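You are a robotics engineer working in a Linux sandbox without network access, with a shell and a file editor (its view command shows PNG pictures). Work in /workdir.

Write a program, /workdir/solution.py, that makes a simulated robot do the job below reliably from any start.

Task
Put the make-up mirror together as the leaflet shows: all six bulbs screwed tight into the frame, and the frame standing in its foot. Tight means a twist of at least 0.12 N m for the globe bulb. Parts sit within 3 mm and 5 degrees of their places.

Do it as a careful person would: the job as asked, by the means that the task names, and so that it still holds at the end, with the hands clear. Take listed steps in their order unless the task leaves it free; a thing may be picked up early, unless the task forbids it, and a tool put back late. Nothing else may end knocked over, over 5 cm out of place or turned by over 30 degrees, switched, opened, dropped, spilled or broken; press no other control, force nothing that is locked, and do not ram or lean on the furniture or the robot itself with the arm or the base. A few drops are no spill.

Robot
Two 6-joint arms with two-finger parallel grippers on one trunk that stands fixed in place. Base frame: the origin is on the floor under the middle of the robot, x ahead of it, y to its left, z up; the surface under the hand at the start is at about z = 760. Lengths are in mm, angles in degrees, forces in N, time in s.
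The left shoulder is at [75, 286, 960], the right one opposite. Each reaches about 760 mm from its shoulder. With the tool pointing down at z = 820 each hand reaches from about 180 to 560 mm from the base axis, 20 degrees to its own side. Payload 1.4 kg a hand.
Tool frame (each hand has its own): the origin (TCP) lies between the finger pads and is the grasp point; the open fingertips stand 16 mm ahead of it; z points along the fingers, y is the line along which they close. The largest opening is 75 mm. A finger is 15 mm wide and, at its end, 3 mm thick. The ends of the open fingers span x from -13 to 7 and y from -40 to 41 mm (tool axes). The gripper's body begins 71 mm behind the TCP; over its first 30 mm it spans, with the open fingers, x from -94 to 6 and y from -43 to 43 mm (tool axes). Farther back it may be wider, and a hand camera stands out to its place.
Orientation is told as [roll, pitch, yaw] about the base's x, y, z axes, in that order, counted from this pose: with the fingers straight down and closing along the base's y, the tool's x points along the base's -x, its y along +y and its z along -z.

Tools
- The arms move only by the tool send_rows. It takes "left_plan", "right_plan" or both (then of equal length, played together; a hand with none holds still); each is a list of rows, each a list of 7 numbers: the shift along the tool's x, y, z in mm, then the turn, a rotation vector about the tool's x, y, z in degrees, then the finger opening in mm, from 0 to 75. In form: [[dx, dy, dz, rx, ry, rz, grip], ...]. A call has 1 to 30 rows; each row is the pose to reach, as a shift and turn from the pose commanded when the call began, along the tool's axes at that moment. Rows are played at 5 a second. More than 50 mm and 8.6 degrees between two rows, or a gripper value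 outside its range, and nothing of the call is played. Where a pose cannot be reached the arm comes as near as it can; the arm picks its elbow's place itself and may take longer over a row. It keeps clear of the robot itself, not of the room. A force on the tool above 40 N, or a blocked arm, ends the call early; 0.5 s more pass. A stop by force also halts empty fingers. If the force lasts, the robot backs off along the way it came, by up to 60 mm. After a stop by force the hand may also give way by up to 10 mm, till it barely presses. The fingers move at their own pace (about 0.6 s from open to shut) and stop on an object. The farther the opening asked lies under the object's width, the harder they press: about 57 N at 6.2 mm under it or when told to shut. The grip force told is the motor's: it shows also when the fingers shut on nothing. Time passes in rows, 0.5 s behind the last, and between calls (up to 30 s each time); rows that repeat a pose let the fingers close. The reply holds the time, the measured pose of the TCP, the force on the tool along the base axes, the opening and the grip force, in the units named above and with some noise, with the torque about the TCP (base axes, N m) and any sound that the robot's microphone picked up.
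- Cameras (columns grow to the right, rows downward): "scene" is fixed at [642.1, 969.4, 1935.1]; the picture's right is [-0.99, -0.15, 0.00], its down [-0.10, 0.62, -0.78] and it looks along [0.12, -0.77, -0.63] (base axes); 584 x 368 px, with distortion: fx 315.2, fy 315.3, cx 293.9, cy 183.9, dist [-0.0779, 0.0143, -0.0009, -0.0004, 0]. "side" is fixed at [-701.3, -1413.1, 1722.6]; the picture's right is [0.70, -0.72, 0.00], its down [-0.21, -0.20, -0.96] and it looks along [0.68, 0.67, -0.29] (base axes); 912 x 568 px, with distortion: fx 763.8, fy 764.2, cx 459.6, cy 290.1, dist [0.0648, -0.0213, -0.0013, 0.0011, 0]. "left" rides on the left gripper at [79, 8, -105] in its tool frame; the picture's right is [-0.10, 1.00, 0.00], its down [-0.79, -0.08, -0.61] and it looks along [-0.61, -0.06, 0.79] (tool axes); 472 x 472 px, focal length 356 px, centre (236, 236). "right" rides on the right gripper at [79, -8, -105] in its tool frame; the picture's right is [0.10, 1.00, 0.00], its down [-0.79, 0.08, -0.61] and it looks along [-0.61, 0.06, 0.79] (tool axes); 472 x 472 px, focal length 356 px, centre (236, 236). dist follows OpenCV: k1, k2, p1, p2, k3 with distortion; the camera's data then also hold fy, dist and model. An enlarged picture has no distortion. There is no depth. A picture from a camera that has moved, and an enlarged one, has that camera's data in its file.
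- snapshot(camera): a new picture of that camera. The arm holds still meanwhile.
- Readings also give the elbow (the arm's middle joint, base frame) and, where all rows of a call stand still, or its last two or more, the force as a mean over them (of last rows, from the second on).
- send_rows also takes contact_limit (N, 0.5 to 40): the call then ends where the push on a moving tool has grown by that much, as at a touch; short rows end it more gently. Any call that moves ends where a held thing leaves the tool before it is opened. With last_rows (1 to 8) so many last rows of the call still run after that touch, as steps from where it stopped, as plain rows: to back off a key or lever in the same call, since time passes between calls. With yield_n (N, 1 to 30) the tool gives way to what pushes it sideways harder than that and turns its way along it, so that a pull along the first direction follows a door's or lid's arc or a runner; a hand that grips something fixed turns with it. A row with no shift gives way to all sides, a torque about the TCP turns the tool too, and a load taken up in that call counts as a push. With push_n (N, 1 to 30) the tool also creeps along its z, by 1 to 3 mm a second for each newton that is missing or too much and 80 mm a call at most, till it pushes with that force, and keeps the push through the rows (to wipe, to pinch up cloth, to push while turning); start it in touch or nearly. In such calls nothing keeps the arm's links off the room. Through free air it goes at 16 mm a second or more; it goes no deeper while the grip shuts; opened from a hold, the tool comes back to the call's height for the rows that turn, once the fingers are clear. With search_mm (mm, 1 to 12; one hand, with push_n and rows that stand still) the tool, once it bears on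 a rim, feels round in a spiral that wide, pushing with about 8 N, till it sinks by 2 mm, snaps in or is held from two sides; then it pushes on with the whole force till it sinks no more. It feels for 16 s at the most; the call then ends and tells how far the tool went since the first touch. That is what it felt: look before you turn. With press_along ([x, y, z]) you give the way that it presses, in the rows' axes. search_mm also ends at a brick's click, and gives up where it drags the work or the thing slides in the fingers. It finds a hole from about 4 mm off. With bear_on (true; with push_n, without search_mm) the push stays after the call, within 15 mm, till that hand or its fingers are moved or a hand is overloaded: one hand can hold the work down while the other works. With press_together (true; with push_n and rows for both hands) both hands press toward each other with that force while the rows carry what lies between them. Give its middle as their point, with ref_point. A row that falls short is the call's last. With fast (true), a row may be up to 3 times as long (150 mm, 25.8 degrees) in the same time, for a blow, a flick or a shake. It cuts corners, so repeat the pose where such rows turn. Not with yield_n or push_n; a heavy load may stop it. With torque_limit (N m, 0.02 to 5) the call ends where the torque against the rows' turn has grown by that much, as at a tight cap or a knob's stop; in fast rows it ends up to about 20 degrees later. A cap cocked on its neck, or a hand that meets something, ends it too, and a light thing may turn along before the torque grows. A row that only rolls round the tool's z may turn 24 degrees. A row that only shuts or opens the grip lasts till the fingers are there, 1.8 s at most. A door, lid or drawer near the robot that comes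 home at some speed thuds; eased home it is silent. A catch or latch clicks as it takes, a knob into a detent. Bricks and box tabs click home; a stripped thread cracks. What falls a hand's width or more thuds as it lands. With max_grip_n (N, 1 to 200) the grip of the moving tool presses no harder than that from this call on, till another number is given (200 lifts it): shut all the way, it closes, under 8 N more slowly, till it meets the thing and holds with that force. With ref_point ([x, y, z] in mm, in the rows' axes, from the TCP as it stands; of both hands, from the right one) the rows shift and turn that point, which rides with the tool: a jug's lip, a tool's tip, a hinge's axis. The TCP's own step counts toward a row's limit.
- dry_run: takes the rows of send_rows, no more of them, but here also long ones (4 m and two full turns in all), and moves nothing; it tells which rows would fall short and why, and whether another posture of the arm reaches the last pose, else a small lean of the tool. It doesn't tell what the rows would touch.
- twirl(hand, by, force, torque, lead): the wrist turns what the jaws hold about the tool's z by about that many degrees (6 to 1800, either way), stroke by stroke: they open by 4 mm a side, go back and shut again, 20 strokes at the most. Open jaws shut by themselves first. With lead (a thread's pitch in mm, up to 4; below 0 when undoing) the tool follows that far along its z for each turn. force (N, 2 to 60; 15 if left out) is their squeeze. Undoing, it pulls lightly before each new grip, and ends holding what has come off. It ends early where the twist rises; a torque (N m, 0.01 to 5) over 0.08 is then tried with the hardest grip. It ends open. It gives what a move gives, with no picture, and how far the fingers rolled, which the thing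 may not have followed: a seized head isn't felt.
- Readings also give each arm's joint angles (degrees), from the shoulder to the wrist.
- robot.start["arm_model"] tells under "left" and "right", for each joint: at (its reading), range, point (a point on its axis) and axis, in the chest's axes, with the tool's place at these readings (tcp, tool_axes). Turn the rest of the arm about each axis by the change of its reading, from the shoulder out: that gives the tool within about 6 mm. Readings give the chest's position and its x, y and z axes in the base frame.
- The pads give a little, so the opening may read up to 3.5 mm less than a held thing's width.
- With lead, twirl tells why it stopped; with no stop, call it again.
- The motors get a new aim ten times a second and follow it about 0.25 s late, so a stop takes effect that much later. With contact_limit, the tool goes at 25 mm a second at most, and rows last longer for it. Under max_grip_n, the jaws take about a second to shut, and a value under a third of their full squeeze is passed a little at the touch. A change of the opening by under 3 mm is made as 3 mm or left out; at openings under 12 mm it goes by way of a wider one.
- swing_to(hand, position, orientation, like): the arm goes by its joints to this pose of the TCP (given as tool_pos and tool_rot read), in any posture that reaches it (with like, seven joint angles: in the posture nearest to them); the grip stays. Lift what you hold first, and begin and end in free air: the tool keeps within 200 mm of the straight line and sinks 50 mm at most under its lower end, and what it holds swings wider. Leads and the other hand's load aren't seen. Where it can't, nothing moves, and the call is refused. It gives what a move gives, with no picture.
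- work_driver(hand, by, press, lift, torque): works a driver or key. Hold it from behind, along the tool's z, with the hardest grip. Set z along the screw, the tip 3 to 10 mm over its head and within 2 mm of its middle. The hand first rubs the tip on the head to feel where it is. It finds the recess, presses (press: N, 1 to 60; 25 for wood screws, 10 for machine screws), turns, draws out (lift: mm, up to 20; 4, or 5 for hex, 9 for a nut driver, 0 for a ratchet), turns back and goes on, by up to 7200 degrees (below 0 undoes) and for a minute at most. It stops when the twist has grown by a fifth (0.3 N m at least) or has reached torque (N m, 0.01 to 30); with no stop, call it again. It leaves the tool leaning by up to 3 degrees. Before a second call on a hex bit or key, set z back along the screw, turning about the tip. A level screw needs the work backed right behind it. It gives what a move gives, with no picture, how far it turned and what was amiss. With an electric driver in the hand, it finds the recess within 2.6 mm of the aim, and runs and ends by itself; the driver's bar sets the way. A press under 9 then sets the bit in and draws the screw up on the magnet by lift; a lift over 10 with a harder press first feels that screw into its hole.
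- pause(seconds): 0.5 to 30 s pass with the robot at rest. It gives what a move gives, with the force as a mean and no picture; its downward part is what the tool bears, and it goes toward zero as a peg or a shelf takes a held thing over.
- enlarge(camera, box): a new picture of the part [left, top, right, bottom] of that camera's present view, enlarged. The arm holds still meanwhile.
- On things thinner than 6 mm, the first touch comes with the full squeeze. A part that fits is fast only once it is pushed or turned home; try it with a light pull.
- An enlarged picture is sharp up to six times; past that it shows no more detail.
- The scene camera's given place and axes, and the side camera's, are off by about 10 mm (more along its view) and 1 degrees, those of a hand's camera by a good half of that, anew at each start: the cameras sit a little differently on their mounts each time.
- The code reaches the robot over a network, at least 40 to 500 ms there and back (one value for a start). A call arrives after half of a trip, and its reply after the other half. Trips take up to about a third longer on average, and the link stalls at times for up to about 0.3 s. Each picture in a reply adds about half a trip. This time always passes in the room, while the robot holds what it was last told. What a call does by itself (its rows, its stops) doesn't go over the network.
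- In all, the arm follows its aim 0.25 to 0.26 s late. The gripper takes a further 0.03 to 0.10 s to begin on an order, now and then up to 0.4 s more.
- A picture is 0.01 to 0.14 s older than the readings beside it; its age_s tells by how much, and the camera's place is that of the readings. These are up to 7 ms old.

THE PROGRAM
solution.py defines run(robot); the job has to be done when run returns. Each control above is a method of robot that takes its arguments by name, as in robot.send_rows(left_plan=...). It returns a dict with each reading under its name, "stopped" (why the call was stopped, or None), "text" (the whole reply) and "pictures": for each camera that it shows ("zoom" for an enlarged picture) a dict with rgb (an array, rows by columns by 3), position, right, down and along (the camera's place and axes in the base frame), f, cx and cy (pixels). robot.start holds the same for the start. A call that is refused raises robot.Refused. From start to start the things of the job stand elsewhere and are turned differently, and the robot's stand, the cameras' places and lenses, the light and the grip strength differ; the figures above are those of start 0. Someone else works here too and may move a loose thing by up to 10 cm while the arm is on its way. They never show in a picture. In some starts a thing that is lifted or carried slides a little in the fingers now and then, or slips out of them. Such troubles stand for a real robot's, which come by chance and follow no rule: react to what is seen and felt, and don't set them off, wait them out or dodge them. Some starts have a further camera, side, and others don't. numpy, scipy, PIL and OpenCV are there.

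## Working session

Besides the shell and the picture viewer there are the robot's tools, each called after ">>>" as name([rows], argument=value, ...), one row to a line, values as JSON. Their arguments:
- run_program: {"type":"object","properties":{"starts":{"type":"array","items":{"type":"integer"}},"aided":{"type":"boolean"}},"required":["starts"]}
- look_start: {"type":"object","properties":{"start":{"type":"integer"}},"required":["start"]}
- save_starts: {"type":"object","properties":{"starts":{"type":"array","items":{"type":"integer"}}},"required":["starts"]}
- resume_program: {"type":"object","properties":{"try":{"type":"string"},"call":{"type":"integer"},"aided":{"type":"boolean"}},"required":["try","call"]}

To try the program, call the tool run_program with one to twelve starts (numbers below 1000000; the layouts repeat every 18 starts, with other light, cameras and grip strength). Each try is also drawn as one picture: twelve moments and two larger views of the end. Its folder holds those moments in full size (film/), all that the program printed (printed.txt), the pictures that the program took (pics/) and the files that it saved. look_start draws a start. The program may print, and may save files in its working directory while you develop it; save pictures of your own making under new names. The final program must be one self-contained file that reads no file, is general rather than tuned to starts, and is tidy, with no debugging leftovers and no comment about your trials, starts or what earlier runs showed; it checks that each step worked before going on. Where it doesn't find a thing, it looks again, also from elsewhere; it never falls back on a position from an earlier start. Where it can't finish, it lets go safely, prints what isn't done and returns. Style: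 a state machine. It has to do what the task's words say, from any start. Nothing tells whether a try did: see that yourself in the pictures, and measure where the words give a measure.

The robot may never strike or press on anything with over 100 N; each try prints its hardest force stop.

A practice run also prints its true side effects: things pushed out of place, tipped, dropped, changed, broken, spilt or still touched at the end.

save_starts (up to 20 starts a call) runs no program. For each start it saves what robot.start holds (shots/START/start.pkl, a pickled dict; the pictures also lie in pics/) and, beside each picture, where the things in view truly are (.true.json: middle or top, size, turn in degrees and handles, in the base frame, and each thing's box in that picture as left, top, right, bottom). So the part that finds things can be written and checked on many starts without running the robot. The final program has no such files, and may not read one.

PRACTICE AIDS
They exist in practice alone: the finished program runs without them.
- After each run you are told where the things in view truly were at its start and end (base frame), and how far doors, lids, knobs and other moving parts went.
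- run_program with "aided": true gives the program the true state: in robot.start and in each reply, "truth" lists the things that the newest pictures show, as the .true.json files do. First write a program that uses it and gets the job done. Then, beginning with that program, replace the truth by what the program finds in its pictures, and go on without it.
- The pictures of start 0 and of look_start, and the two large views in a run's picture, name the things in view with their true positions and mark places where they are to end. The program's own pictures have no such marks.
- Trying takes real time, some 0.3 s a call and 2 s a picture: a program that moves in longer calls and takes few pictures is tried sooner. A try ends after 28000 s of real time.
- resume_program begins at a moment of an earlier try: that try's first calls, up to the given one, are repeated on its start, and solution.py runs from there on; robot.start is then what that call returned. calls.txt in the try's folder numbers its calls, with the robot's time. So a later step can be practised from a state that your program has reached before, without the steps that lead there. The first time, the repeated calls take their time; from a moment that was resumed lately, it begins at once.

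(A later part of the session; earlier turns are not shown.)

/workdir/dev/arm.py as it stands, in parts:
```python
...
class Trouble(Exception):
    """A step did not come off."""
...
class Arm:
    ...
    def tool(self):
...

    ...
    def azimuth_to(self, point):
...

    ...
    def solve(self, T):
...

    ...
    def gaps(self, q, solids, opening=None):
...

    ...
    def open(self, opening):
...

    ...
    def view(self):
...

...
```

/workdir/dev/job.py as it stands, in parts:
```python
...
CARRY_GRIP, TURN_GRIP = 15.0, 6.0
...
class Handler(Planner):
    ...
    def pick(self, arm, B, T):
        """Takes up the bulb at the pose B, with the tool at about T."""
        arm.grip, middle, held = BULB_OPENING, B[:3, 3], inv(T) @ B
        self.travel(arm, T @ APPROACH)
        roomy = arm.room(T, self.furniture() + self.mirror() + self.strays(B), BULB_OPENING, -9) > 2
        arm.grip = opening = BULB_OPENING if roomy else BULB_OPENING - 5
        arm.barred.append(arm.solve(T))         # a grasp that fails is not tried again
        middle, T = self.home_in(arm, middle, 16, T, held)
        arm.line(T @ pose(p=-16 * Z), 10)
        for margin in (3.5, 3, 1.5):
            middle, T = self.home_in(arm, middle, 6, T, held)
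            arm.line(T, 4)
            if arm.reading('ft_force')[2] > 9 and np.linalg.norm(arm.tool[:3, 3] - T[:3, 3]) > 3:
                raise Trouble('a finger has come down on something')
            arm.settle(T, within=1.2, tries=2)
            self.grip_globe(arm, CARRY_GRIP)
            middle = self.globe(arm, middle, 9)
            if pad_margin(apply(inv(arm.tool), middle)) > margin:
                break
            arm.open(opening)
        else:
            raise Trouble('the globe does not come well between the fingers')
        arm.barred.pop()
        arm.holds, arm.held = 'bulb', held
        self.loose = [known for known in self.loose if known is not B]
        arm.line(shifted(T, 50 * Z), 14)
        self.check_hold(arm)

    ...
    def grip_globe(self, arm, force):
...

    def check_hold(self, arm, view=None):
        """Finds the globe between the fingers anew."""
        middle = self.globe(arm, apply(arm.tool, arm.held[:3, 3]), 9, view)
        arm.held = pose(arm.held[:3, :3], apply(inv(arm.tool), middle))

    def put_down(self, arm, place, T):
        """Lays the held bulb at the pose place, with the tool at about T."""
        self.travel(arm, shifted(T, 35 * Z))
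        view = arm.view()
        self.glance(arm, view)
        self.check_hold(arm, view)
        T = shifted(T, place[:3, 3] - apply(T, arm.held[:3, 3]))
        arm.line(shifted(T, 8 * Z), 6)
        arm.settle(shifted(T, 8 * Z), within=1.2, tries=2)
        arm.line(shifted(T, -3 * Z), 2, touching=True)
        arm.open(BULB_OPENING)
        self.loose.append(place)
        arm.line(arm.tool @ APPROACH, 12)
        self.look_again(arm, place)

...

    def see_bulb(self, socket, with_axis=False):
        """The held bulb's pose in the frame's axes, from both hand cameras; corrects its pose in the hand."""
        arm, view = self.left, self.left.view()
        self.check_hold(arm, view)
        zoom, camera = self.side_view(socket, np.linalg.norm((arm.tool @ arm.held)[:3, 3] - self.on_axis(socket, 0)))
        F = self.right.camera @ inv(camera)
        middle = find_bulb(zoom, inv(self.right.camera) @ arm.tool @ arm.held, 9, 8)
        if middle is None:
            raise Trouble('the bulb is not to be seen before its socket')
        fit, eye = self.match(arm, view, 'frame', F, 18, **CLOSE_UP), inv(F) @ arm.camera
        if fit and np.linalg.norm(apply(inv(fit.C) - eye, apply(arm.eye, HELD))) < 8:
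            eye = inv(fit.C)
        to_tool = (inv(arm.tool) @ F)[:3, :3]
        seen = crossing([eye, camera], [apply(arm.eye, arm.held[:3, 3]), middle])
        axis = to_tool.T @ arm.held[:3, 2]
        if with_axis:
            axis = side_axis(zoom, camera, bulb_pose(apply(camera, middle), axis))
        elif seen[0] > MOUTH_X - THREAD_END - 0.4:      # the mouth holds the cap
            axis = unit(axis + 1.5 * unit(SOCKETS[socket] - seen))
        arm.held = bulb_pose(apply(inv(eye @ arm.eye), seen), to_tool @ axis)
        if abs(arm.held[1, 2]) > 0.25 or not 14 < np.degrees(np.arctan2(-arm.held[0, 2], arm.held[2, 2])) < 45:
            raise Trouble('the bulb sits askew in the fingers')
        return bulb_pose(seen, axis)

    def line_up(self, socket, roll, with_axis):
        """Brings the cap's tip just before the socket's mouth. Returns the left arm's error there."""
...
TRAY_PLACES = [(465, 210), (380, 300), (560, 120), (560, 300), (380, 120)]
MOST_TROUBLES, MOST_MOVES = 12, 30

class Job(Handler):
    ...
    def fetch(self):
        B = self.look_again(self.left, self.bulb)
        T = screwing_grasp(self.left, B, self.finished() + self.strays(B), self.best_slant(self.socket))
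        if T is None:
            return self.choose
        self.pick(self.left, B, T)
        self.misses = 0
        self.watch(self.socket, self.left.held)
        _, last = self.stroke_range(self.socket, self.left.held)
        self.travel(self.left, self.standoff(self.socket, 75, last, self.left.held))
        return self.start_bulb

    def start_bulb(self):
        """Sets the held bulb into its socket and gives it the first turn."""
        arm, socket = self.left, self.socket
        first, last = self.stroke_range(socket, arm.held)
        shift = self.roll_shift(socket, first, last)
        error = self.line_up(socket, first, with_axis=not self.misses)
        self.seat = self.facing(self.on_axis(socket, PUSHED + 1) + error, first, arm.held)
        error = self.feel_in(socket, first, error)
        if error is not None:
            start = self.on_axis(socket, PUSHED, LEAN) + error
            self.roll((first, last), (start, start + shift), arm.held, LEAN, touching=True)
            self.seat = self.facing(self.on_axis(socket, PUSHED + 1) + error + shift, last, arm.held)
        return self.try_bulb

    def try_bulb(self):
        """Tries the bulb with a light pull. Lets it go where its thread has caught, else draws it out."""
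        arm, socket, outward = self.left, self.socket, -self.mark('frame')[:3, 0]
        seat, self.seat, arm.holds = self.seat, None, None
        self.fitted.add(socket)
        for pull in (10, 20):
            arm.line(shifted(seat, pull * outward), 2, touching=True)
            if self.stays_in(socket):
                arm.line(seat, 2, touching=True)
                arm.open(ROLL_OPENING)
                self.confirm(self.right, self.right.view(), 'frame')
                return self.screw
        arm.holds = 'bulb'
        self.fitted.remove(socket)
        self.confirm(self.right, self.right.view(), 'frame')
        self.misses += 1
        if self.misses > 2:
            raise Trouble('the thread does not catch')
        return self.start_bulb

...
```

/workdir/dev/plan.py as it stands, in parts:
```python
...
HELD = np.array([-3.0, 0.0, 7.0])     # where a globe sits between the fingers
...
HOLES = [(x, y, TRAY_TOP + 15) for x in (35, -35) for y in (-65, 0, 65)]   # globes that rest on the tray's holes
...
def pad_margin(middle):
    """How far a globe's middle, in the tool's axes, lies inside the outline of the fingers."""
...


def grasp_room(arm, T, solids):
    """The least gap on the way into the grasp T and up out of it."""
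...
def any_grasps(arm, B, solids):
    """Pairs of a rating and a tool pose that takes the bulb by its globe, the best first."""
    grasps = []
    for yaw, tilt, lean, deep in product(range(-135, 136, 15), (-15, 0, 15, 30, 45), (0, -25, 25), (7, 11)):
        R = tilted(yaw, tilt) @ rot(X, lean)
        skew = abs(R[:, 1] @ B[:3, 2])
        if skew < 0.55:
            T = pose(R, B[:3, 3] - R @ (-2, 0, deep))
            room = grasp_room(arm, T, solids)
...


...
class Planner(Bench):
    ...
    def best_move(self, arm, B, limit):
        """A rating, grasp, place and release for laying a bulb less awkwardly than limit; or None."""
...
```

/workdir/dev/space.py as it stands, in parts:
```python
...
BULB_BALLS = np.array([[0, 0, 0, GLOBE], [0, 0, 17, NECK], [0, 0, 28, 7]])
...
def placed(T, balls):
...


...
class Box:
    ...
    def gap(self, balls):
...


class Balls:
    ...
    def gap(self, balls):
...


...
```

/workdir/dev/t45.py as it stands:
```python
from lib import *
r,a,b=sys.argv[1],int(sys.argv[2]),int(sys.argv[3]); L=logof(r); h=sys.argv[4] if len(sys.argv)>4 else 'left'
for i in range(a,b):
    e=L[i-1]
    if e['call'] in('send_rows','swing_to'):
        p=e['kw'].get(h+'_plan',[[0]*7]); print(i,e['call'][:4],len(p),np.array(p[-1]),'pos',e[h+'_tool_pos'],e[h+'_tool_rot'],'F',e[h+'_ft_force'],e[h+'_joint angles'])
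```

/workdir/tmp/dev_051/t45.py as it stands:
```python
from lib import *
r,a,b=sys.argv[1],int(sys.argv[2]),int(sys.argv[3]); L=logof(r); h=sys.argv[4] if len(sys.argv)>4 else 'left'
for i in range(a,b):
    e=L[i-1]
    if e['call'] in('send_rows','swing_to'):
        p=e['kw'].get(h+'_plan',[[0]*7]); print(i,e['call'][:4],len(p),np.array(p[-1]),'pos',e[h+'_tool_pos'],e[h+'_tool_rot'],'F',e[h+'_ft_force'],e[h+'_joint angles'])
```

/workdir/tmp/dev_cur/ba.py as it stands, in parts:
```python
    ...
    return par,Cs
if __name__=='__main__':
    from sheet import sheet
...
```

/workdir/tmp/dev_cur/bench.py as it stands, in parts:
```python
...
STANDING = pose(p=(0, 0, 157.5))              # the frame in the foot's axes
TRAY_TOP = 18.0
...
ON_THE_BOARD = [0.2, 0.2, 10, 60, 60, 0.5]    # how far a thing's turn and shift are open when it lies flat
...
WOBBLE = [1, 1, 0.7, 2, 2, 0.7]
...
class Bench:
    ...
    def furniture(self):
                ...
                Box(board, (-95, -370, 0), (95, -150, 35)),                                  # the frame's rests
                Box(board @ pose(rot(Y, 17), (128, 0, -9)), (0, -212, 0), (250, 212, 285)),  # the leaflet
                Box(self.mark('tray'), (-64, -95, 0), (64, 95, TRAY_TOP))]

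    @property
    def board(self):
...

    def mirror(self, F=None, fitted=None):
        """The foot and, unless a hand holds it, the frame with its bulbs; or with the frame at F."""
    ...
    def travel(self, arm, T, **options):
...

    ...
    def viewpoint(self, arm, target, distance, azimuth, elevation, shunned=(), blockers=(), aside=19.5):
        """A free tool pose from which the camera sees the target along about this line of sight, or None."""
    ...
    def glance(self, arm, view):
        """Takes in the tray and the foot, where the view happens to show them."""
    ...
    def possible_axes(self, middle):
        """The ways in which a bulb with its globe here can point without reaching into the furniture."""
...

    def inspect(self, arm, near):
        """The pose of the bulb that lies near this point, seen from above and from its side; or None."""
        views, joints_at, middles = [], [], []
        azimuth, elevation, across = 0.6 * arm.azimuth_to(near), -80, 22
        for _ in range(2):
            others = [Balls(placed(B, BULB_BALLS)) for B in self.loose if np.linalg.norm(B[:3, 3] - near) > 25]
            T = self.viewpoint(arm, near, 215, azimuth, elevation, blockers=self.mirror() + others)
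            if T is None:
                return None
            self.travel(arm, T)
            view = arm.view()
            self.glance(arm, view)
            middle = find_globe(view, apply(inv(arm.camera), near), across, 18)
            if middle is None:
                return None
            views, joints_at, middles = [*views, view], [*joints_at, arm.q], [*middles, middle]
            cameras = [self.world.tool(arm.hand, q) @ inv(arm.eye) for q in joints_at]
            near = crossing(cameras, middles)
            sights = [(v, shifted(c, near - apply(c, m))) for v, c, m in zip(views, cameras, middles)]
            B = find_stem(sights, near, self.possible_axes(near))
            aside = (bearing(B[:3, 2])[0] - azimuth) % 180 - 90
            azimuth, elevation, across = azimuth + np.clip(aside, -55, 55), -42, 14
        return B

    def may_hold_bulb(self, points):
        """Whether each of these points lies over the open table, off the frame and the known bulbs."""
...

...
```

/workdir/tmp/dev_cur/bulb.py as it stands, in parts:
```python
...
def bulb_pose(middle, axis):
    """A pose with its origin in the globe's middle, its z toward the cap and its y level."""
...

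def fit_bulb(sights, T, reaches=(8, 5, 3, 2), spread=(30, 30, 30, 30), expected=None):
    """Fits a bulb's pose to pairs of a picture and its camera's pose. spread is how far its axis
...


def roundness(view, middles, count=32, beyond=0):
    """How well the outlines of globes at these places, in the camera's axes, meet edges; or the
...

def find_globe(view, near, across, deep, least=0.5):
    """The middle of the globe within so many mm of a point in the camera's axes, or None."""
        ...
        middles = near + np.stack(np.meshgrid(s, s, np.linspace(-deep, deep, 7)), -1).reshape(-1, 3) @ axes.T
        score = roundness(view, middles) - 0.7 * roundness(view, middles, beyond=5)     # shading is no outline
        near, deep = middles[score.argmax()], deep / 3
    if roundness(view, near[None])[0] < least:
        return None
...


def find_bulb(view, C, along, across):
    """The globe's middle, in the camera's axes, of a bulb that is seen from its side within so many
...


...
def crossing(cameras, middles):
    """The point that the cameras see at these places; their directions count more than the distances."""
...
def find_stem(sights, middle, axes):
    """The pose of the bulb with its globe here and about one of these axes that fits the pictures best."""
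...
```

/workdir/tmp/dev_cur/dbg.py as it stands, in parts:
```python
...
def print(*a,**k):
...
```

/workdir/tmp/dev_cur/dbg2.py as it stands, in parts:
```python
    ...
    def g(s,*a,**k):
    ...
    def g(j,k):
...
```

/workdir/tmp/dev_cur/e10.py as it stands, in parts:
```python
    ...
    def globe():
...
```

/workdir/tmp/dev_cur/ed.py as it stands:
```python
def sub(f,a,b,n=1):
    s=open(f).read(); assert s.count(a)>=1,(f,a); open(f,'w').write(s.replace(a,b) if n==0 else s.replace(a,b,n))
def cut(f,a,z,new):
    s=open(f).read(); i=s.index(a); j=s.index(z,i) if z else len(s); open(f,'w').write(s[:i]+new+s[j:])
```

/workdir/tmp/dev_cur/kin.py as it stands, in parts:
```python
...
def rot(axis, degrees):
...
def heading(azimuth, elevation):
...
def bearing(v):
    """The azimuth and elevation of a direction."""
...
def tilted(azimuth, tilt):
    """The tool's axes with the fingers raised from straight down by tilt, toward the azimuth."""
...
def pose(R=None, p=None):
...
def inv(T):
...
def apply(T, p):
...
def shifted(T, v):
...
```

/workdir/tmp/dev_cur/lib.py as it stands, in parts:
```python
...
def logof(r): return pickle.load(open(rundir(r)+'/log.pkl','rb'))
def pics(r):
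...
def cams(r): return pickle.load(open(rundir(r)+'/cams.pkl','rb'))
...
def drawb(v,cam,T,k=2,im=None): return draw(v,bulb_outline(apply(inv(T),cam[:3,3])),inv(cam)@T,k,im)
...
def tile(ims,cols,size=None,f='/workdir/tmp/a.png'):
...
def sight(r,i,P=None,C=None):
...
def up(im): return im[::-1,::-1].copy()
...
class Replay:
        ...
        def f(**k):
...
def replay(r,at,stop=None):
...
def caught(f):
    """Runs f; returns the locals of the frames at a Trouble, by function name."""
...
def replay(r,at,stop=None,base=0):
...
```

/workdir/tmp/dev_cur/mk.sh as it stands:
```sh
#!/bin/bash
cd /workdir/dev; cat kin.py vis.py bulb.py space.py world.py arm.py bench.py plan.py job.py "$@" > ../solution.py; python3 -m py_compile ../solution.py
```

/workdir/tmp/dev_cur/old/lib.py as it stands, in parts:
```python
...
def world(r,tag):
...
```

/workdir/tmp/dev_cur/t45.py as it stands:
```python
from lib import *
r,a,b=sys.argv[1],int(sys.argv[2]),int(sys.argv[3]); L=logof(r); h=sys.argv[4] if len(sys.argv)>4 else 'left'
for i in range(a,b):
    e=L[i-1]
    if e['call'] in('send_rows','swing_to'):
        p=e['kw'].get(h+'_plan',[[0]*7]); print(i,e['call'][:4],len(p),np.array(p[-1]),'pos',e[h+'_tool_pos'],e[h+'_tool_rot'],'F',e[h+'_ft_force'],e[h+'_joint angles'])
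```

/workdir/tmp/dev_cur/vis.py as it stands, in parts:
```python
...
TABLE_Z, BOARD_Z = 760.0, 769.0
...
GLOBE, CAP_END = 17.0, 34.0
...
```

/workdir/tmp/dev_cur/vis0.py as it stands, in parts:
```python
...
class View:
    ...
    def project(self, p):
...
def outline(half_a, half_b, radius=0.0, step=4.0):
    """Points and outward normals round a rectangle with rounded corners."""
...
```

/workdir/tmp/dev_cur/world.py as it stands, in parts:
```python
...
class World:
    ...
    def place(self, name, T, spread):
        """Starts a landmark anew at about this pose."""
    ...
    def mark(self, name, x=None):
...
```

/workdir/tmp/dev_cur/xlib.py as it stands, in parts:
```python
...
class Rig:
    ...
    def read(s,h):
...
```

```bash
cd /workdir/dev && cat > t61.py <<'E'
from lib import *
j=replay('56_43',255); f=caught(j.state); g=f['globe']; v,e=g['view'],g['expected']; print(e)
ims=[]
for search in((9,8,0),(3,3,0)):
    m=find_globe(v,e,*search); print(m,roundness(v,m[None]),roundness(v,m[None],beyond=5),apply(inv(j.left.eye),m))
    im=drawb(v,pose(),bulb_pose(m,m),4); c=(v.project(e[None])[0]*4).astype(int); ims.append(up(im[c[1]-300:c[1]+300,c[0]-300:c[0]+300]))
j=replay('56_43',562); f=caught(j.state); g=f['see_bulb']; z=g['zoom']; C=inv(j.right.camera)@j.left.tool@j.left.held
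ims.append(cv2.resize(up(drawb(z,pose(),C,2)),(600,600))); tile(ims,3,500)
E
python3 t61.py
```

```text
-> Trouble the bulb is not where it should be
['caught', 'fetch', 'pick', 'check_hold', 'globe']
[ -3.13   1.64 142.43]
[ -6.38  -6.46 139.7 ] [0.33] [0.15] [ 5.35 -2.43  9.8 ]
[ -3.3   -3.01 142.47] [0.11] [0.16] [0.65 0.2  9.87]
-> Trouble the bulb is not to be seen before its socket
['caught', 'start_bulb', 'line_up', 'see_bulb']
```

View /workdir/tmp/a.png

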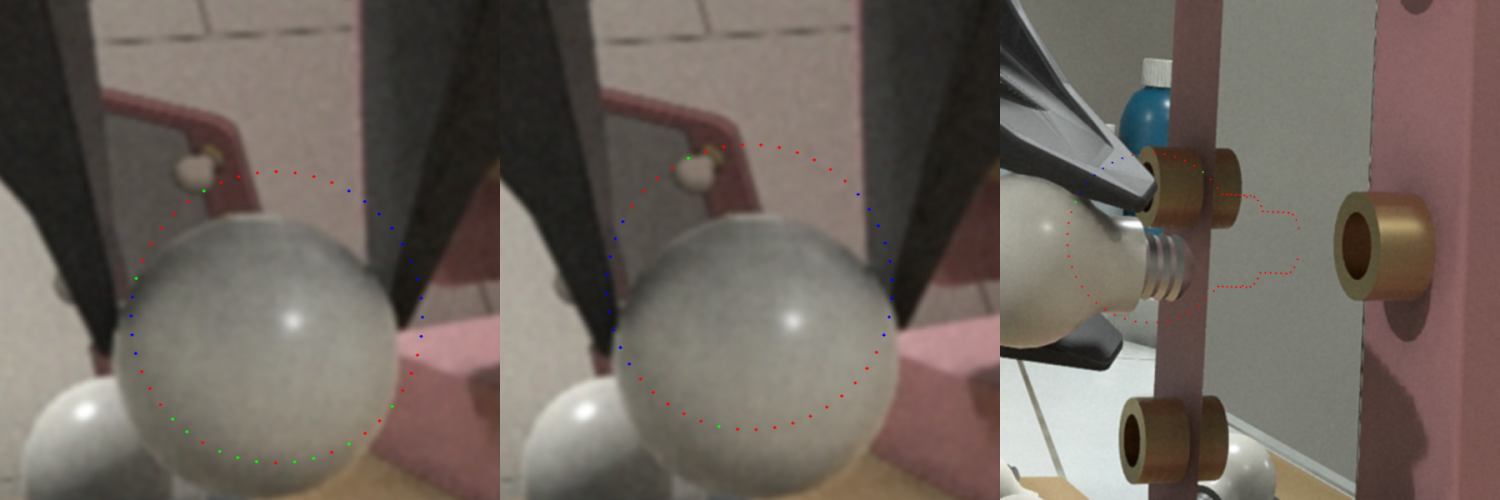

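```bash
cd /workdir/dev && cat > t61.py <<'E'
from lib import *
r='56_43'; P=pics(r); C=cams(r); L=logof(r)
for i in sorted(C):
    if (261<=i<=330 or 370<=i<=400 or 545<=i<=580 or 630<=i<=650) and C[i]['hand']=='left' and C[i]['opening']<37 and i in P:
        v,cam=sight(r,i,P,C); e=apply(C[i]['eye'],HELD); m=find_globe(v,e,18,16,0.3)
        print(i,L[i-1]['time_s'],C[i]['opening'],L[i-1]['left_grasp_force'],None if m is None else (apply(inv(C[i]['eye']),m),roundness(v,m[None])))
E
python3 t61.py; python3 t45.py 56_43 263 268 | cut -c1-170;  python3 t45.py 56_43 560 570 | cut -c1-170
```

```text
266 533.0 32.0 15.4 (array([-16.78,  -3.43,  23.78]), array([0.74]))
268 535.2 31.6 12.6 (array([ 7.2 , -0.05, 14.87]), array([0.63]))
273 540.4 31.6 13.2 (array([ 7.47,  0.13, 14.74]), array([0.74]))
278 545.4 31.6 13.6 (array([ 7.78,  0.2 , 14.31]), array([0.7]))
283 550.5 31.6 13.3 (array([ 7.74,  0.2 , 14.27]), array([0.71]))
288 555.4 31.6 13.1 (array([ 7.79,  0.23, 14.18]), array([0.77]))
293 560.5 31.6 12.9 (array([ 7.69,  0.2 , 14.35]), array([0.72]))
298 565.8 31.6 13.0 (array([ 7.69,  0.22, 14.29]), array([0.71]))
303 571.3 31.6 13.3 (array([ 7.85,  0.21, 14.2 ]), array([0.69]))
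308 576.3 31.6 12.5 (array([ 7.54,  0.16, 14.58]), array([0.72]))
313 581.5 31.6 13.0 (array([ 7.59,  0.18, 14.5 ]), array([0.69]))
318 586.6 31.6 13.4 (array([ 7.43,  0.11, 14.86]), array([0.69]))
379 711.9 32.8 10.2 (array([-13.82,  -4.07,  20.87]), array([0.52]))
386 719.0 32.0 14.2 (array([-7.58, -3.79, 10.42]), array([0.6]))
388 721.3 32.0 14.4 (array([-1.71,  0.07,  4.17]), array([0.72]))
393 732.0 32.0 14.3 (array([-0.62,  0.25,  2.98]), array([0.71]))
395 736.6 32.0 14.5 (array([-0.8 ,  0.39,  3.2 ]), array([0.46]))
397 738.5 32.0 14.4 (array([-0.95,  0.36,  3.39]), array([0.68]))
549 974.7 32.0 13.8 (array([-10.35,  -1.47,  14.81]), array([0.73]))
557 983.5 31.6 12.4 (array([-3.65, -1.27,  3.98]), array([0.59]))
559 985.8 31.2 10.0 (array([  9.66,   0.59, -11.33]), array([0.54]))
564 995.8 31.2 10.2 (array([ 5.23,  0.03, -3.21]), array([0.74]))
566 1000.3 31.2 9.9 (array([ 5.5 ,  0.23, -4.41]), array([0.59]))
568 1002.5 31.2 9.9 (array([ 4.5 ,  0.  , -3.55]), array([0.52]))
576 1013.5 31.2 10.4 (array([ 0.19, -0.86,  5.55]), array([0.72]))
637 1146.7 32.4 15.0 (array([-0.69,  0.18,  5.89]), array([0.64]))
639 1148.9 32.4 14.7 (array([-1.84,  0.03,  7.88]), array([0.89]))
645 1156.2 0.0 0.1 (array([ -7.41, -21.01,  26.62]), array([0.39]))
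264 send 7 [-3.7  -0.63 15.32 -0.39 -0.21  0.28 41.  ] pos [376.4, 194.9, 797.2] [-0.3, -40.4, -17.8] F [-3.6, 1.0, 1.7] [18.3, 11.3, 0.0, 148.9, -20.6, 90.0, 0.4]
265 send 1 [0. 0. 0. 0. 0. 0. 0.] pos [379.3, 194.2, 798.1] [0.1, -40.7, -18.0] F [-1.6, 0.5, 1.5] [18.5, 11.5, 0.0, 148.5, -20.7, 90.4, 0.3]
267 send 7 [-33.49   1.02 -40.94   0.03  -0.21  -0.15   0.  ] pos [375.8, 195.8, 845.1] [0.0, -40.5, -17.9] F [-1.2, 0.5, -3.9] [18.3, 0.3, 0.0, 145.2, -6.0, 90.3, 0.3]
560 send 1 [0 0 0 0 0 0 0] pos [391.7, 190.3, 845.9] [0.8, -39.2, -7.0] F [-1.0, 0.8, -2.2] [21.6, 4.8, 0.0, 139.0, -1.9, 100.0, 11.5]
562 send 13 [ -53.77 -221.33  -51.7   -15.72  -17.43    7.86    0.  ] pos [378.5, -32.3, 926.2] [29.0, -54.8, -24.3] F [-0.6, 5.9, -0.3] [61.4, 28.0, 0.0, 94.7, 28.4, 144
563 send 5 [-13.54   1.14  26.13  -0.28   0.35  -0.08   0.  ] pos [404.5, -28.9, 924.9] [29.8, -54.6, -24.0] F [-3.5, 4.0, 0.3] [58.3, 30.4, 0.0, 91.9, 26.5, 144.0, 33.7]
565 send 18 [ 12.54  -3.62   0.8   44.96   1.16 -72.79   0.  ] pos [400.6, -32.9, 914.0] [-77.6, -17.9, 56.4] F [-0.8, -1.0, 3.2] [44.3, 23.4, 0.0, 143.6, -64.8, 104.2, 7
567 send 6 [  8.14 -10.99  -0.7   -0.85   0.31  -2.08   0.  ] pos [394.3, -38.7, 910.7] [-76.2, -16.1, 56.3] F [0.3, 0.8, -3.1] [45.7, 23.1, 0.0, 143.3, -62.6, 105.5, 77.
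```

```bash
cd /workdir/dev && python3 - <<'E'
exec(open('ed.py').read())
sub('bulb.py','''def find_globe(view, near, across, deep, least=0.5):''','''def sharp_roundness(view, middles):
    """The roundness without that of mere shading, which goes on beyond the outline."""
    return roundness(view, middles) - 0.7 * roundness(view, middles, beyond=5)


def find_globe(view, near, across, deep, least=0.5):''')
sub('bulb.py','''        score = roundness(view, middles) - 0.7 * roundness(view, middles, beyond=5)     # shading is no outline
        near, deep = middles[score.argmax()], deep / 3
''','''        near, deep = middles[sharp_roundness(view, middles).argmax()], deep / 3
''')
sub('bulb.py','''def find_bulb(view, C, along, across):''','''def find_held(view, eye, near):
    """The middle, in the tool's axes, of a globe that was held at near and may have slid; or None."""
    slides = np.array(list(product(np.arange(-18, 18, 0.5), np.arange(-2, 2.1, 0.4), np.arange(-18, 18, 0.5))))
    slides = slides[(np.linalg.norm(slides, axis=1) < 18) & (np.round(slides[:, 2] * 2) % 3 == 0)]
    middles = apply(eye, near * [1, 0, 1] + slides)
    score = sharp_roundness(view, middles) - 0.008 * np.linalg.norm(slides, axis=1)
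    middle = find_globe(view, middles[score.argmax()], 0.5, 3, 0.33)
    return None if middle is None else apply(inv(eye), middle)


def find_bulb(view, C, along, across):''')
E
cat > t62.py <<'E'
from lib import *
import random
tot=[]
for r in ['56_43','56_41','56_44','55_40','55_39','55_71','51_33','50_28']:
    P=pics(r); C=cams(r); L=logof(r); near=HELD; n=0
    for i in sorted(C):
        c=C[i]
        if c['hand']=='left' and 28<c['opening']<37 and i in P and L[i-1]['left_grasp_force']>4:
            n+=1
            if r!='56_43' and n%3: continue
            v,cam=sight(r,i,P,C); t=time.time(); m=find_held(v,c['eye'],HELD); t=time.time()-t
            old=find_globe(v,apply(c['eye'],HELD),9,8,0.5); old=None if old is None else apply(inv(c['eye']),old)
            d=99 if m is None or old is None else np.linalg.norm(m-old); tot.append(d)
            if d>2: print(r,i,m,None if m is None else roundness(v,apply(c['eye'],m)[None]),'old',old,None if old is None else roundness(v,apply(c['eye'],old)[None]),'%.2f s'%t)
print(len(tot),np.percentile(tot,[50,75,90]))
E
timeout 560 python3 t62.py
```

```text
56_43 141 [-5.52 -0.9  12.17] [0.78] old [-4.04 -0.09 10.06] [0.75] 0.19 s
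56_43 266 [-0.67 -0.01  6.57] [0.51] old [-7.76 -4.1  13.14] [0.49] 0.21 s
56_43 268 [ 7.28 -0.04 14.76] [0.63] old None None 0.20 s
56_43 273 [ 7.45  0.14 14.82] [0.7] old None None 0.21 s
56_43 278 [ 7.72  0.2  14.41] [0.7] old None None 0.21 s
56_43 283 [ 7.79  0.23 14.16] [0.71] old None None 0.22 s
56_43 288 [ 7.7   0.21 14.35] [0.77] old None None 0.21 s
56_43 293 [ 7.87  0.24 14.09] [0.72] old None None 0.22 s
56_43 298 [ 7.53  0.2  14.54] [0.7] old None None 0.21 s
56_43 303 [ 7.55  0.2  14.51] [0.69] old None None 0.22 s
56_43 308 [ 7.55  0.17 14.62] [0.72] old None None 0.20 s
56_43 313 [ 7.69  0.19 14.43] [0.67] old None None 0.22 s
56_43 318 [ 7.42  0.11 14.86] [0.71] old [ 2.22 -2.72 15.01] [0.5] 0.21 s
56_43 379 [-1.79  1.6   5.85] [0.44] old [-11.69  -0.72  14.34] [0.5] 0.21 s
56_43 386 [-1.93  0.2   4.76] [0.54] old [-7.34 -3.8  10.08] [0.6] 0.22 s
56_43 395 [-3.68 -0.29  6.36] [0.55] old [ 0.84 -0.21  1.36] [0.53] 0.21 s
56_43 557 [-5.07 -1.43  5.26] [0.59] old [-3.58 -1.31  3.8 ] [0.59] 0.23 s
56_43 564 [ 5.24  0.03 -3.24] [0.74] old [-4.01 -1.82 12.8 ] [0.71] 0.20 s
56_43 566 [ 6.23  0.25 -5.19] [0.59] old [-4.7  -0.71  5.23] [0.47] 0.21 s
56_43 568 [ 4.53 -0.   -3.58] [0.52] old None None 0.21 s
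56_44 375 [-3.36 -0.08  8.18] [0.84] old [-2.16  0.16  5.98] [0.8] 0.28 s
56_44 553 [ 3.75  0.32 -2.14] [0.75] old [-4.53 -0.13  5.69] [0.56] 0.22 s
56_44 562 [ 4.34  0.44 -3.02] [0.64] old [-0.62  0.    6.3 ] [0.54] 0.23 s
56_44 576 [ 4.37  0.46 -3.05] [0.59] old [-4.64 -0.33 13.59] [0.58] 0.23 s
55_39 167 [-1.79 -0.02  6.22] [0.35] old None None 0.22 s
55_39 478 [-2.42  0.04  7.06] [0.72] old [-3.68 -0.08  9.63] [0.68] 0.27 s
55_39 1205 [-3.46  0.2   5.31] [0.74] old [-4.98  0.11  8.13] [0.64] 0.31 s
55_71 213 [-2.43 -0.11  9.5 ] [0.52] old [-8.13  1.8  16.68] [0.55] 0.27 s
55_71 796 [-2.98 -0.27  3.06] [0.63] old [-4.36  0.16  4.68] [0.71] 0.21 s
50_28 1394 [ 1.92 -0.16  2.54] [0.47] old [-3.96  0.41 10.18] [0.51] 0.22 s
220 [0.13 0.34 6.92]
```

```bash
cd /workdir/dev && python3 - <<'E'
exec(open('ed.py').read())
sub('bulb.py','''    slides = np.array(list(product(np.arange(-18, 18, 0.5), np.arange(-2, 2.1, 0.4), np.arange(-18, 18, 0.5))))
    slides = slides[(np.linalg.norm(slides, axis=1) < 18) & (np.round(slides[:, 2] * 2) % 3 == 0)]
''','''    slides = np.array(list(product(np.arange(-16, 16, 0.5), np.arange(-2, 2.1, 0.4), np.arange(-15, 16, 1.5))))
''')
sub('job.py','''            self.grip_globe(arm, CARRY_GRIP)
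            middle = self.globe(arm, middle, 9)
            if pad_margin(apply(inv(arm.tool), middle)) > margin:
                break
            arm.open(opening)
''','''            self.grip_globe(arm, CARRY_GRIP)
            arm.held = pose(held[:3, :3], apply(inv(arm.tool), middle))
            self.check_hold(arm)
            if pad_margin(arm.held[:3, 3]) > margin:
                break
            middle = apply(arm.tool, arm.held[:3, 3])
            arm.open(opening)
''')
sub('job.py','''        arm.holds, arm.held = 'bulb', held
''','''        arm.holds = 'bulb'
''')
sub('job.py','''    def check_hold(self, arm, view=None):
        """Finds the globe between the fingers anew."""
        middle = self.globe(arm, apply(arm.tool, arm.held[:3, 3]), 9, view)
        arm.held = pose(arm.held[:3, :3], apply(inv(arm.tool), middle))
''','''    def check_hold(self, arm, view=None, must_show=True):
        """Finds the globe between the fingers anew."""
        middle = find_held(view or arm.view(), arm.eye, arm.held[:3, 3])
        if arm.opening < 28 or middle is None and must_show:
            raise Trouble('the bulb is not to be seen between the fingers')
        if middle is not None:
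            arm.held = pose(arm.held[:3, :3], middle)

    def check_grasp(self):
        """Makes sure that the left hand's hold is still good for screwing."""
        if pad_margin(self.left.held[:3, 3]) < 0.5:
            raise Trouble('the bulb has slid in the fingers')
''')
sub('job.py','''        self.glance(arm, view)
        self.check_hold(arm, view)
        T = shifted(T, place''','''        self.glance(arm, view)
        self.check_hold(arm, view, must_show=False)
        T = shifted(T, place''')
sub('job.py','''        self.pick(self.left, B, T)
        self.misses = 0
''','''        self.pick(self.left, B, T)
        self.check_grasp()
        self.misses = 0
''')
sub('job.py','''        error = self.line_up(socket, first, with_axis=not self.misses)
''','''        error = self.line_up(socket, first, with_axis=not self.misses)
        self.check_grasp()
''')
E
cat > t63.py <<'E'
from lib import *
j=replay('56_41',1290); B=j.loose[0]; print(B[:3,3],j.board[:3,3])
solids=j.furniture()+j.mirror()
names=['body','shoulders','table','board','rests','leaflet','tray','foot','frame','tongue','bulbs']
for d in ((0,0,0),(0,-8,0),(0,8,0),(5,0,0)):
    b=shifted(B,np.array(d,float)); g=any_grasps(j.left,b,solids); print(d,len(g),g and (round(g[0][0],1),g[0][1][:3,2],j.left.gaps(j.left.solve(g[0][1]),solids,46).round()), bool(j.best_move(j.left,b,99)))
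E
python3 t63.py; sed -n 1,138p kin.py | grep -n "def tilted" -A6; grep -n "LIMITS\|RANGE" kin.py
```

```text
[691.86 128.7  777.91] [ 458.25 -128.71  769.41]
(0, 0, 0) 1 (np.float64(-10.3), array([ 0.61, -0.35, -0.71]), array([161., 102.,   5.,   3., 387.,  -1.,  10., 174., 167., 224., 184.])) True
(0, -8, 0) 0 [] False
(0, 8, 0) 4 (np.float64(-1.7), array([ 0.61, -0.35, -0.71]), array([159., 102.,   3.,   1., 393.,   6.,  12., 180., 174., 231., 191.])) True
(5, 0, 0) 2 (np.float64(-9.6), array([ 0.61, -0.35, -0.71]), array([152., 102.,   3.,   1., 387.,  -2.,  17., 174., 170., 227., 187.])) True
39:def tilted(azimuth, tilt):
40-    """The tool's axes with the fingers raised from straight down by tilt, toward the azimuth."""
41-    return rot(Z, azimuth) @ rot(Y, -tilt) @ DOWN
42-
43-
44-def rotvec(R):
45-    return np.degrees(Rotation.from_matrix(R).as_rotvec())
```

```bash
cd /workdir/dev && cat world.py | sed -n 1,73p; sed -n 1,138p kin.py | sed -n 60,138p
```

```text
# ---------------------------------------------------------------- where things are

class World:
    """A Kalman filter over the errors of both arms' readings and the poses of the landmarks."""

    ARM_SPREAD = np.repeat([2.5, 2.5, 1.0, 8.0, 0.6, 0.8], 3)   # joints, shoulder turn and shift, tool turn and shift
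    ARMS = {'left': slice(0, 18), 'right': slice(18, 36)}
    MARKS = {'foot': slice(36, 42), 'frame': slice(42, 48), 'tray': slice(48, 54)}

    def __init__(self):
        self.x = np.zeros(54)
        self.P = np.diag(np.concatenate([self.ARM_SPREAD, self.ARM_SPREAD, np.ones(18)]) ** 2)
        self.nominal = {}

    def _errors(self, hand, x):
        a = (self.x if x is None else x)[self.ARMS[hand]]
        return a[:6], pose(p=SHOULDER[hand]) @ nudge(a[6:12]) @ pose(p=-SHOULDER[hand]), nudge(a[12:])

    def tool(self, hand, q, x=None):
        """The true pose of the tool at the joint readings q."""
        offsets, base, tip = self._errors(hand, x)
        return base @ links(hand, q + offsets)[-1] @ tip

    def readings(self, hand, T):
        """The joint readings at which the tool truly has the pose T, or None."""
        offsets, base, tip = self._errors(hand, None)
        q = joints(hand, inv(base) @ T @ inv(tip))
        return None if q is None else q - offsets

    def place(self, name, T, spread):
        """Starts a landmark anew at about this pose."""
        s = self.MARKS[name]
        self.nominal[name], self.x[s], self.P[s], self.P[:, s] = T, 0, 0, 0
        self.P[s, s] = np.diag(np.square(spread))

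    def loosen(self, name, spread):
        """Allows that a landmark has moved by about so much."""
        s = self.MARKS[name]
        self.P[s, s] += np.diag(np.square(spread))

    def drift(self, hand, degrees):
        """Allows that an arm's errors have changed with its posture."""
        joint = np.r_[self.ARMS[hand]][:6]
        self.P[joint, joint] += degrees ** 2

    def mark(self, name, x=None):
        return moved(self.nominal[name], (self.x if x is None else x)[self.MARKS[name]])

    def observe(self, hand, q, eye, name, fit, gate=6.0):
        """Takes in a landmark's pose as a hand camera saw it, unless it is more than gate
        standard deviations off; returns that distance."""
        def miss(x):
            return difference(fit.C, eye @ inv(self.tool(hand, q, x)) @ self.mark(name, x))

        lever = np.eye(6)
        lever[3:, :3] = np.radians(np.cross(np.eye(3), fit.C[:3, 3] - eye[:3, 3]).T)
        noise = 2 * fit.covariance + lever @ np.diag(np.repeat([0.12, 0.4], 3) ** 2) @ lever.T
        x = self.x
        for _ in range(3):
            r, H = miss(x), np.zeros((6, len(x)))
            for i in np.r_[self.ARMS[hand], self.MARKS[name]]:
                H[:, i] = (r - miss(x + 0.01 * np.eye(len(x))[i])) / 0.01
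            r = r + H @ (x - self.x)
            weight = np.linalg.inv(H @ self.P @ H.T + noise)
            gain = self.P @ H.T @ weight
            x = self.x + gain @ r
        distance = float(np.sqrt(r @ weight @ r))
        if distance < gate:
            self.x, self.P = x, self.P - gain @ H @ self.P
            self.P = (self.P + self.P.T) / 2
        return distance

def inv(T):
    return pose(T[:3, :3].T, -T[:3, :3].T @ T[:3, 3])


def nudge(x):
    """The pose for a small turn (degrees) and shift (mm), given as six numbers."""
    return pose(from_rotvec(x[:3]), x[3:])


def difference(A, B):
    """The turn and shift, in the outer axes, that take the pose B to A."""
    return np.concatenate([rotvec(A[:3, :3] @ B[:3, :3].T), A[:3, 3] - B[:3, 3]])


def moved(T, x):
    """The pose T turned about its own origin and shifted, in the outer axes."""
    return pose(from_rotvec(x[:3]) @ T[:3, :3], T[:3, 3] + x[3:])


def between(A, B, step, turn):
    """Poses on the straight way from A to B, no farther apart than step (mm) and turn (degrees)."""
    d = difference(B, A)
    n = int(max(np.linalg.norm(d[3:]) / step, np.linalg.norm(d[:3]) / turn)) + 1
    return [moved(A, d * k / n) for k in range(1, n + 1)]


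def apply(T, p):
    return np.asarray(p, float) @ T[:3, :3].T + T[:3, 3]


def shifted(T, v):
    return pose(T[:3, :3], T[:3, 3] + v)


def mirror_signs(hand):
    return np.array([-1, 1, 1, 1, -1, -1.0]) if hand == 'left' else np.ones(6)


def links(hand, q):
    """Frames of the six joints and of the tool for the joint readings q."""
    a = (np.asarray(q, float) - [0, 0, 90, 0, 90, 0]) * mirror_signs(hand)
    T, frames = pose(p=SHOULDER[hand]), []
    offsets = [(0, 0, 0), (20, 0, 0), (0, 0, 264), (245, 0, 60), (74, 0, 0), (0, 0, 0)]
    for offset, axis, angle in zip(offsets, (Z, Y, Y, Y, -Z, X), a):
        T = T @ pose(rot(axis, angle), offset)
        frames.append(T)
    frames.append(T @ pose(np.column_stack([-Z, Y, X]), (166.3, 0, -44)))
    return frames


def joints(hand, T):
    """Joint readings that give the tool pose T, or None where it is out of reach."""
    R = T[:3, :3]
    wrist = apply(T, (-44, 0, -166.3)) - SHOULDER[hand]
    yaw = np.arctan2(wrist[1], wrist[0])
    flat = rot(Z, -np.degrees(yaw))
    z = flat @ R[:, 2]
    pitch = np.arctan2(-z[2], z[0])
    if pitch < -np.pi / 2:
        pitch += 2 * np.pi
    side = -np.arcsin(np.clip(z[1], -1, 1))
    r = np.hypot(wrist[0], wrist[1]) - 20 - 74 * np.cos(pitch)
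    h = wrist[2] + 74 * np.sin(pitch)
    reach, fore = np.hypot(r, h), np.hypot(245, 60)
    c = (reach ** 2 - 264 ** 2 - fore ** 2) / (2 * 264 * fore)
    if abs(c) > 1:
        return None
    bend = np.arccos(c)
    q2 = np.arctan2(r, h) - np.arctan2(fore * np.sin(bend), 264 + fore * np.cos(bend))
    q3 = bend - np.arctan2(245, 60)
    x = (rot(Y, np.degrees(pitch)) @ rot(-Z, np.degrees(side))).T @ flat @ R[:, 0]
    roll = np.arctan2(x[1], -x[2])
    return np.degrees([yaw, q2, q3, pitch - q2 - q3, side, roll]) * mirror_signs(hand) + [0, 0, 90, 0, 90, 0]


def joint_margin(q):
    """Degrees left to the nearest joint limit; negative where a pose is out of reach."""
    return -99.0 if q is None else float(min((q - JOINT_LOW).min(), (JOINT_HIGH - q).min(), q[2] - 25))
```

```bash
cd /workdir/dev && grep -n "JOINT_LOW" kin.py | head -n 2; cat > t64.py <<'E'
from lib import *
j=replay('56_41',1290); j.loose=[]; j.world.x[:]=0
rng=np.random.default_rng(0)
def setboard(x,y):
    j.world.place('tray',pose(p=(x,y+230,BOARD_Z)),ON_THE_BOARD); j.world.place('foot',pose(p=(x+60,y,BOARD_Z)),ON_THE_BOARD); j.world.place('frame',j.mark('foot')@STANDING,WOBBLE)
def sample():
    while True:
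        setboard(rng.choice([365,415,465,515,565]),rng.choice([-120,-70,-20,30,80]))
        p=np.array([*np.array(HOLES[rng.integers(6)][:2])+(0,230),0])+heading(rng.uniform(0,360),0)*rng.uniform(50,100)
        az=rng.uniform(-60,20)
        if rng.random()<0.6:
            apex=p+52*heading(az,0); az+=rng.uniform(-180,180); p=apex-52*heading(az,0)
        ontray=abs(p[0])<64 and abs(p[1]-230)<95; onboard=abs(p[0])<125 and abs(p[1])<400
        p[2]=GLOBE+(18 if ontray else 0 if onboard else -9)
        B=bulb_pose(apply(j.board,p),heading(az,-17))
        if min(s.gap(placed(B,BULB_BALLS)) for s in j.furniture()[2:]+j.mirror())>-2 and p[0]>-170: return B,p,az
def wide(arm,B,solids):
    for yaw,tilt,lean,deep in product(range(-135,136,15),(-15,0,15,30,40,50,60),(0,-12,12,-25,25,-40,40),(7,11)):
        R=tilted(yaw,tilt)@rot(X,lean)
        if abs(R[:,1]@B[:3,2])<0.6:
            T=pose(R,B[:3,3]-R@(-2,0,deep))
            if grasp_room(arm,T,solids)>-3: return T
def narrow(arm,B,solids):
    for yaw,tilt,lean,deep in product(range(-135,136,15),(-15,0,15,30,45),(0,-25,25),(7,11)):
        R=tilted(yaw,tilt)@rot(X,lean)
        if abs(R[:,1]@B[:3,2])<0.55:
            T=pose(R,B[:3,3]-R@(-2,0,deep))
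            if grasp_room(arm,T,solids)>-3: return T
if __name__=='__main__':
  n=[0,0,0]
  for k in range(300):
    B,p,az=sample(); solids=j.furniture()+j.mirror(); n[0]+=1
    if narrow(j.left,B,solids) is None:
        n[1]+=1; w=wide(j.left,B,solids) is not None; n[2]+=not w
        print('board',j.board[:2,3].round(),'p',p.round(),'az',round((az+180)%360-180),'base',B[:2,3].round(),'wide',w)
  print(n)
E
timeout 570 python3 t64.py
```

```text
15:JOINT_LOW = np.array([-148.0, -88.0, 2.0, -88.0, 2.0, -118.0])
138:    return -99.0 if q is None else float(min((q - JOINT_LOW).min(), (JOINT_HIGH - q).min(), q[2] - 25))
board [565.  80.] p [180. 336.   8.] az -91 base [745. 416.] wide False
board [ 365. -120.] p [ -2. 113.  17.] az -4 base [363.  -7.] wide False
board [565.  80.] p [ 27. 111.  17.] az -28 base [592. 191.] wide True
board [365.  80.] p [-4. 91. 17.] az -8 base [361. 171.] wide True
board [465.  80.] p [ 70. 106.  17.] az -34 base [535. 186.] wide False
board [365.  80.] p [-15. 115.  17.] az -11 base [350. 195.] wide True
board [415. -20.] p [107. 101.  17.] az -45 base [522.  81.] wide False
board [ 565. -120.] p [ 43. 109.  17.] az -1 base [608. -11.] wide False
board [ 415. -120.] p [97. 91. 17.] az -10 base [512. -29.] wide False
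board [565. -20.] p [174. 384.   8.] az -107 base [739. 364.] wide False
board [515. -20.] p [ 81. 239.  17.] az 57 base [596. 219.] wide True
board [365. -70.] p [ 42. 112.  17.] az -8 base [407.  42.] wide False
board [565.  80.] p [190. 330.   8.] az 137 base [755. 410.] wide False
board [465.  80.] p [ 85. 223.  17.] az 97 base [550. 303.] wide True
board [515. -70.] p [ 95. 108.  17.] az -12 base [610.  38.] wide False
board [ 465. -120.] p [ 85. 134.  17.] az 77 base [550.  14.] wide True
board [565. -70.] p [156. 306.   8.] az -157 base [721. 236.] wide False
board [365. -20.] p [ -7. 112.  17.] az 158 base [358.  92.] wide True
board [ 565. -120.] p [170. 234.   8.] az 168 base [735. 114.] wide False
board [415.  30.] p [ 21. 116.  17.] az 153 base [436. 146.] wide True
board [415. -70.] p [105.  90.  17.] az 115 base [520.  20.] wide False
board [365. -70.] p [ 61. 112.  17.] az 156 base [426.  42.] wide False
board [365.  80.] p [ 97. 103.  17.] az 179 base [462. 183.] wide False
board [415.  30.] p [ 36. 109.  17.] az 15 base [451. 139.] wide False
board [565. -70.] p [152. 383.   8.] az -124 base [717. 313.] wide True
board [365. -20.] p [ 76. 108.  17.] az -45 base [441.  88.] wide False
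board [415. -70.] p [ 12. 104.  17.] az 106 base [427.  34.] wide True
board [565.  30.] p [ 65. 110.  17.] az -6 base [630. 140.] wide False
board [465. -70.] p [26. 87. 17.] az 150 base [491.  17.] wide False
[300, 29, 19]
```

```bash
cd /workdir/dev && python3 - <<'E'
exec(open('ed.py').read())
sub('plan.py','''product(range(-135, 136, 15), (-15, 0, 15, 30, 45), (0, -25, 25), (7, 11)):''','''product(range(-135, 136, 15), (-15, 0, 15, 30, 45, 57), (0, -13, 13, -25, 25, -38, 38), (7, 11)):''')
sub('plan.py','''        if skew < 0.55:''','''        if skew < 0.58:''')
sub('bench.py','''                Box(board @ pose(rot(Y, 17), (128, 0, -9)), (0, -212, 0), (250, 212, 285)),  # the leaflet
                Box(self.mark('tray'), (-64, -95, 0), (64, 95, TRAY_TOP))]
''','''                self.leaflet(), Box(self.mark('tray'), (-64, -95, 0), (64, 95, TRAY_TOP))]

    def leaflet(self, spare=0):
        return Box(self.board @ pose(rot(Y, 17), (128, 0, -9)), (-spare, -212 - spare, 0), (250, 212 + spare, 285 + spare))
''')
cut('bench.py','''    def inspect(self, arm, near):''','''    def may_hold_bulb(''','''    def inspect(self, arm, near):
        """The pose of the bulb that lies near this point, seen from above and from its side; or None."""
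        others = [Balls(placed(B, BULB_BALLS)) for B in self.loose if np.linalg.norm(B[:3, 3] - near) > 25]
        blockers = [*self.mirror(), self.leaflet(9), *others]
        views, joints_at, middles, B = [], [], [], None
        azimuth, aside = 0.6 * arm.azimuth_to(near), 0
        for part, elevation in ((0, -80), (1, -42), (-1, -55)):
            T = self.viewpoint(arm, near, 215, azimuth + part * aside, elevation, blockers=blockers)
            if T is not None:
                self.travel(arm, T)
                view = arm.view()
                self.glance(arm, view)
                middle = find_globe(view, apply(inv(arm.camera), near), 14 if views else 22, 18)
                if middle is not None:
                    views, joints_at, middles = [*views, view], [*joints_at, arm.q], [*middles, middle]
                    cameras = [self.world.tool(arm.hand, q) @ inv(arm.eye) for q in joints_at]
                    near = crossing(cameras, middles)
                    sights = [(v, shifted(c, near - apply(c, m))) for v, c, m in zip(views, cameras, middles)]
                    B = find_stem(sights, near, self.possible_axes(near))
                    aside = np.clip((bearing(B[:3, 2])[0] - azimuth) % 180 - 90, -55, 55)
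            if len(views) != 1:
                break
        return B

''')
E
cat ed.py; ./mk.sh dbg.py dbg2.py; cat res.sh; cat p.py; time python3 t63.py
```

```text
def sub(f,a,b,n=1):
    s=open(f).read(); assert s.count(a)>=1,(f,a); open(f,'w').write(s.replace(a,b) if n==0 else s.replace(a,b,n))
def cut(f,a,z,new):
    s=open(f).read(); i=s.index(a); j=s.index(z,i) if z else len(s); open(f,'w').write(s[:i]+new+s[j:])
#!/bin/bash
cd /workdir/dev; python3 - "$@" <<'P'
import sys,glob,base64
d=glob.glob(f'/workdir/runs/{int(sys.argv[1].split("_")[0]):03d}_start{sys.argv[1].split("_")[1] if "_" in sys.argv[1] else "*"}')[0]
open('st.py','w').write('import base64,pickle\nSTATE=pickle.loads(base64.b64decode(%r))\n'%base64.b64encode(open(f'{d}/state_{sys.argv[2]}.pkl','rb').read()))
P

def PATCH(j):
    f=j.start_bulb; g=globals()
    def start_bulb():
        if j.misses==0:
            keep_=g['PUSHED'],g['LEAN'],g['THREAD_START']; g.update(PUSHED=32,LEAN=0,THREAD_START=36)
            try: r=f()
            finally: g['PUSHED'],g['LEAN'],g['THREAD_START']=keep_
            j.seat=shifted(j.seat,4.5*j.mark('frame')[:3,0]); return r
        if j.socket==5 and j.misses==1:
            def roll(*a,**k): del j.roll; raise Trouble('test')
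            j.roll=roll
        return f()
    j.start_bulb=start_bulb
[691.86 128.7  777.91] [ 458.25 -128.71  769.41]
(0, 0, 0) 6 (np.float64(-4.9), array([ 0.61, -0.4 , -0.69]), array([160., 102.,   1.,  -1., 398.,  15.,   5., 177., 173., 231., 190.])) True
(0, -8, 0) 5 (np.float64(-4.9), array([ 0.61, -0.4 , -0.69]), array([159., 102.,   1.,  -1., 390.,   7.,   5., 170., 166., 224., 183.])) True
(0, 8, 0) 10 (np.float64(-1.7), array([ 0.61, -0.35, -0.71]), array([159., 102.,   3.,   1., 393.,   6.,  12., 180., 174., 231., 191.])) True
(5, 0, 0) 7 (np.float64(-4.9), array([ 0.61, -0.4 , -0.69]), array([155., 102.,   1.,  -1., 398.,  16.,  10., 179., 175., 233., 193.])) True
real	0m18.934s
user	0m19.003s
sys	0m0.068s
```

```bash
cd /workdir/dev && ./res.sh 56_41 1259 && ./mk.sh dbg.py st.py dbg2.py
```

```text
(no output)
```

>>> resume_program(try="056_start41", call=1259)

```text
start 41: the program ran to its end; ended at 2422 s after 260 calls; force stops 0; side effects: none; picture: runs/057_start41/film.png
truly, at the start (base frame, mm): pink mirror frame middle [465.0, -358.0, 818.0], turned 180.0 degrees; globe bulb middle [413.0, 266.0, 783.0], turned 155.0 degrees; globe bulb middle [351.0, 146.0, 783.0], turned -58.0 degrees; globe bulb middle [401.0, -138.0, 785.0], turned -38.0 degrees; globe bulb middle [399.0, -39.0, 786.0], turned -114.0 degrees; globe bulb middle [353.0, 41.0, 786.0], turned 78.0 degrees; globe bulb middle [545.0, 75.0, 783.0], turned -74.0 degrees; mirror kit board middle [465.0, -120.0, 782.0], turned -90.0 degrees; pink mirror foot middle [525.0, -120.0, 785.0], turned -90.0 degrees
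truly, at the end (base frame, mm): pink mirror frame middle [513.0, -120.0, 904.0], turned -88.0 degrees; globe bulb middle [483.0, -53.0, 926.0], turned 69.0 degrees; globe bulb middle [489.0, -189.0, 856.0], turned -89.0 degrees; globe bulb middle [485.0, -53.0, 856.0], turned -89.0 degrees; globe bulb middle [484.0, -189.0, 996.0], turned -89.0 degrees; globe bulb middle [480.0, -53.0, 996.0], turned -87.0 degrees; globe bulb middle [486.0, -189.0, 926.0], turned -89.0 degrees; mirror kit board middle [465.0, -120.0, 782.0], turned -90.0 degrees; pink mirror foot middle [524.0, -120.0, 785.0], turned -88.0 degrees
The mirror stands in its foot, with all six bulbs tight.
```

```bash
cd /workdir/dev && sed -i 's/^MOST_TROUBLES, MOST_MOVES = 12, 30/MOST_TROUBLES, MOST_MOVES = 24, 30/' job.py && ./res.sh 56_43 255 && ./mk.sh dbg.py st.py dbg2.py
```

```text
(no output)
```

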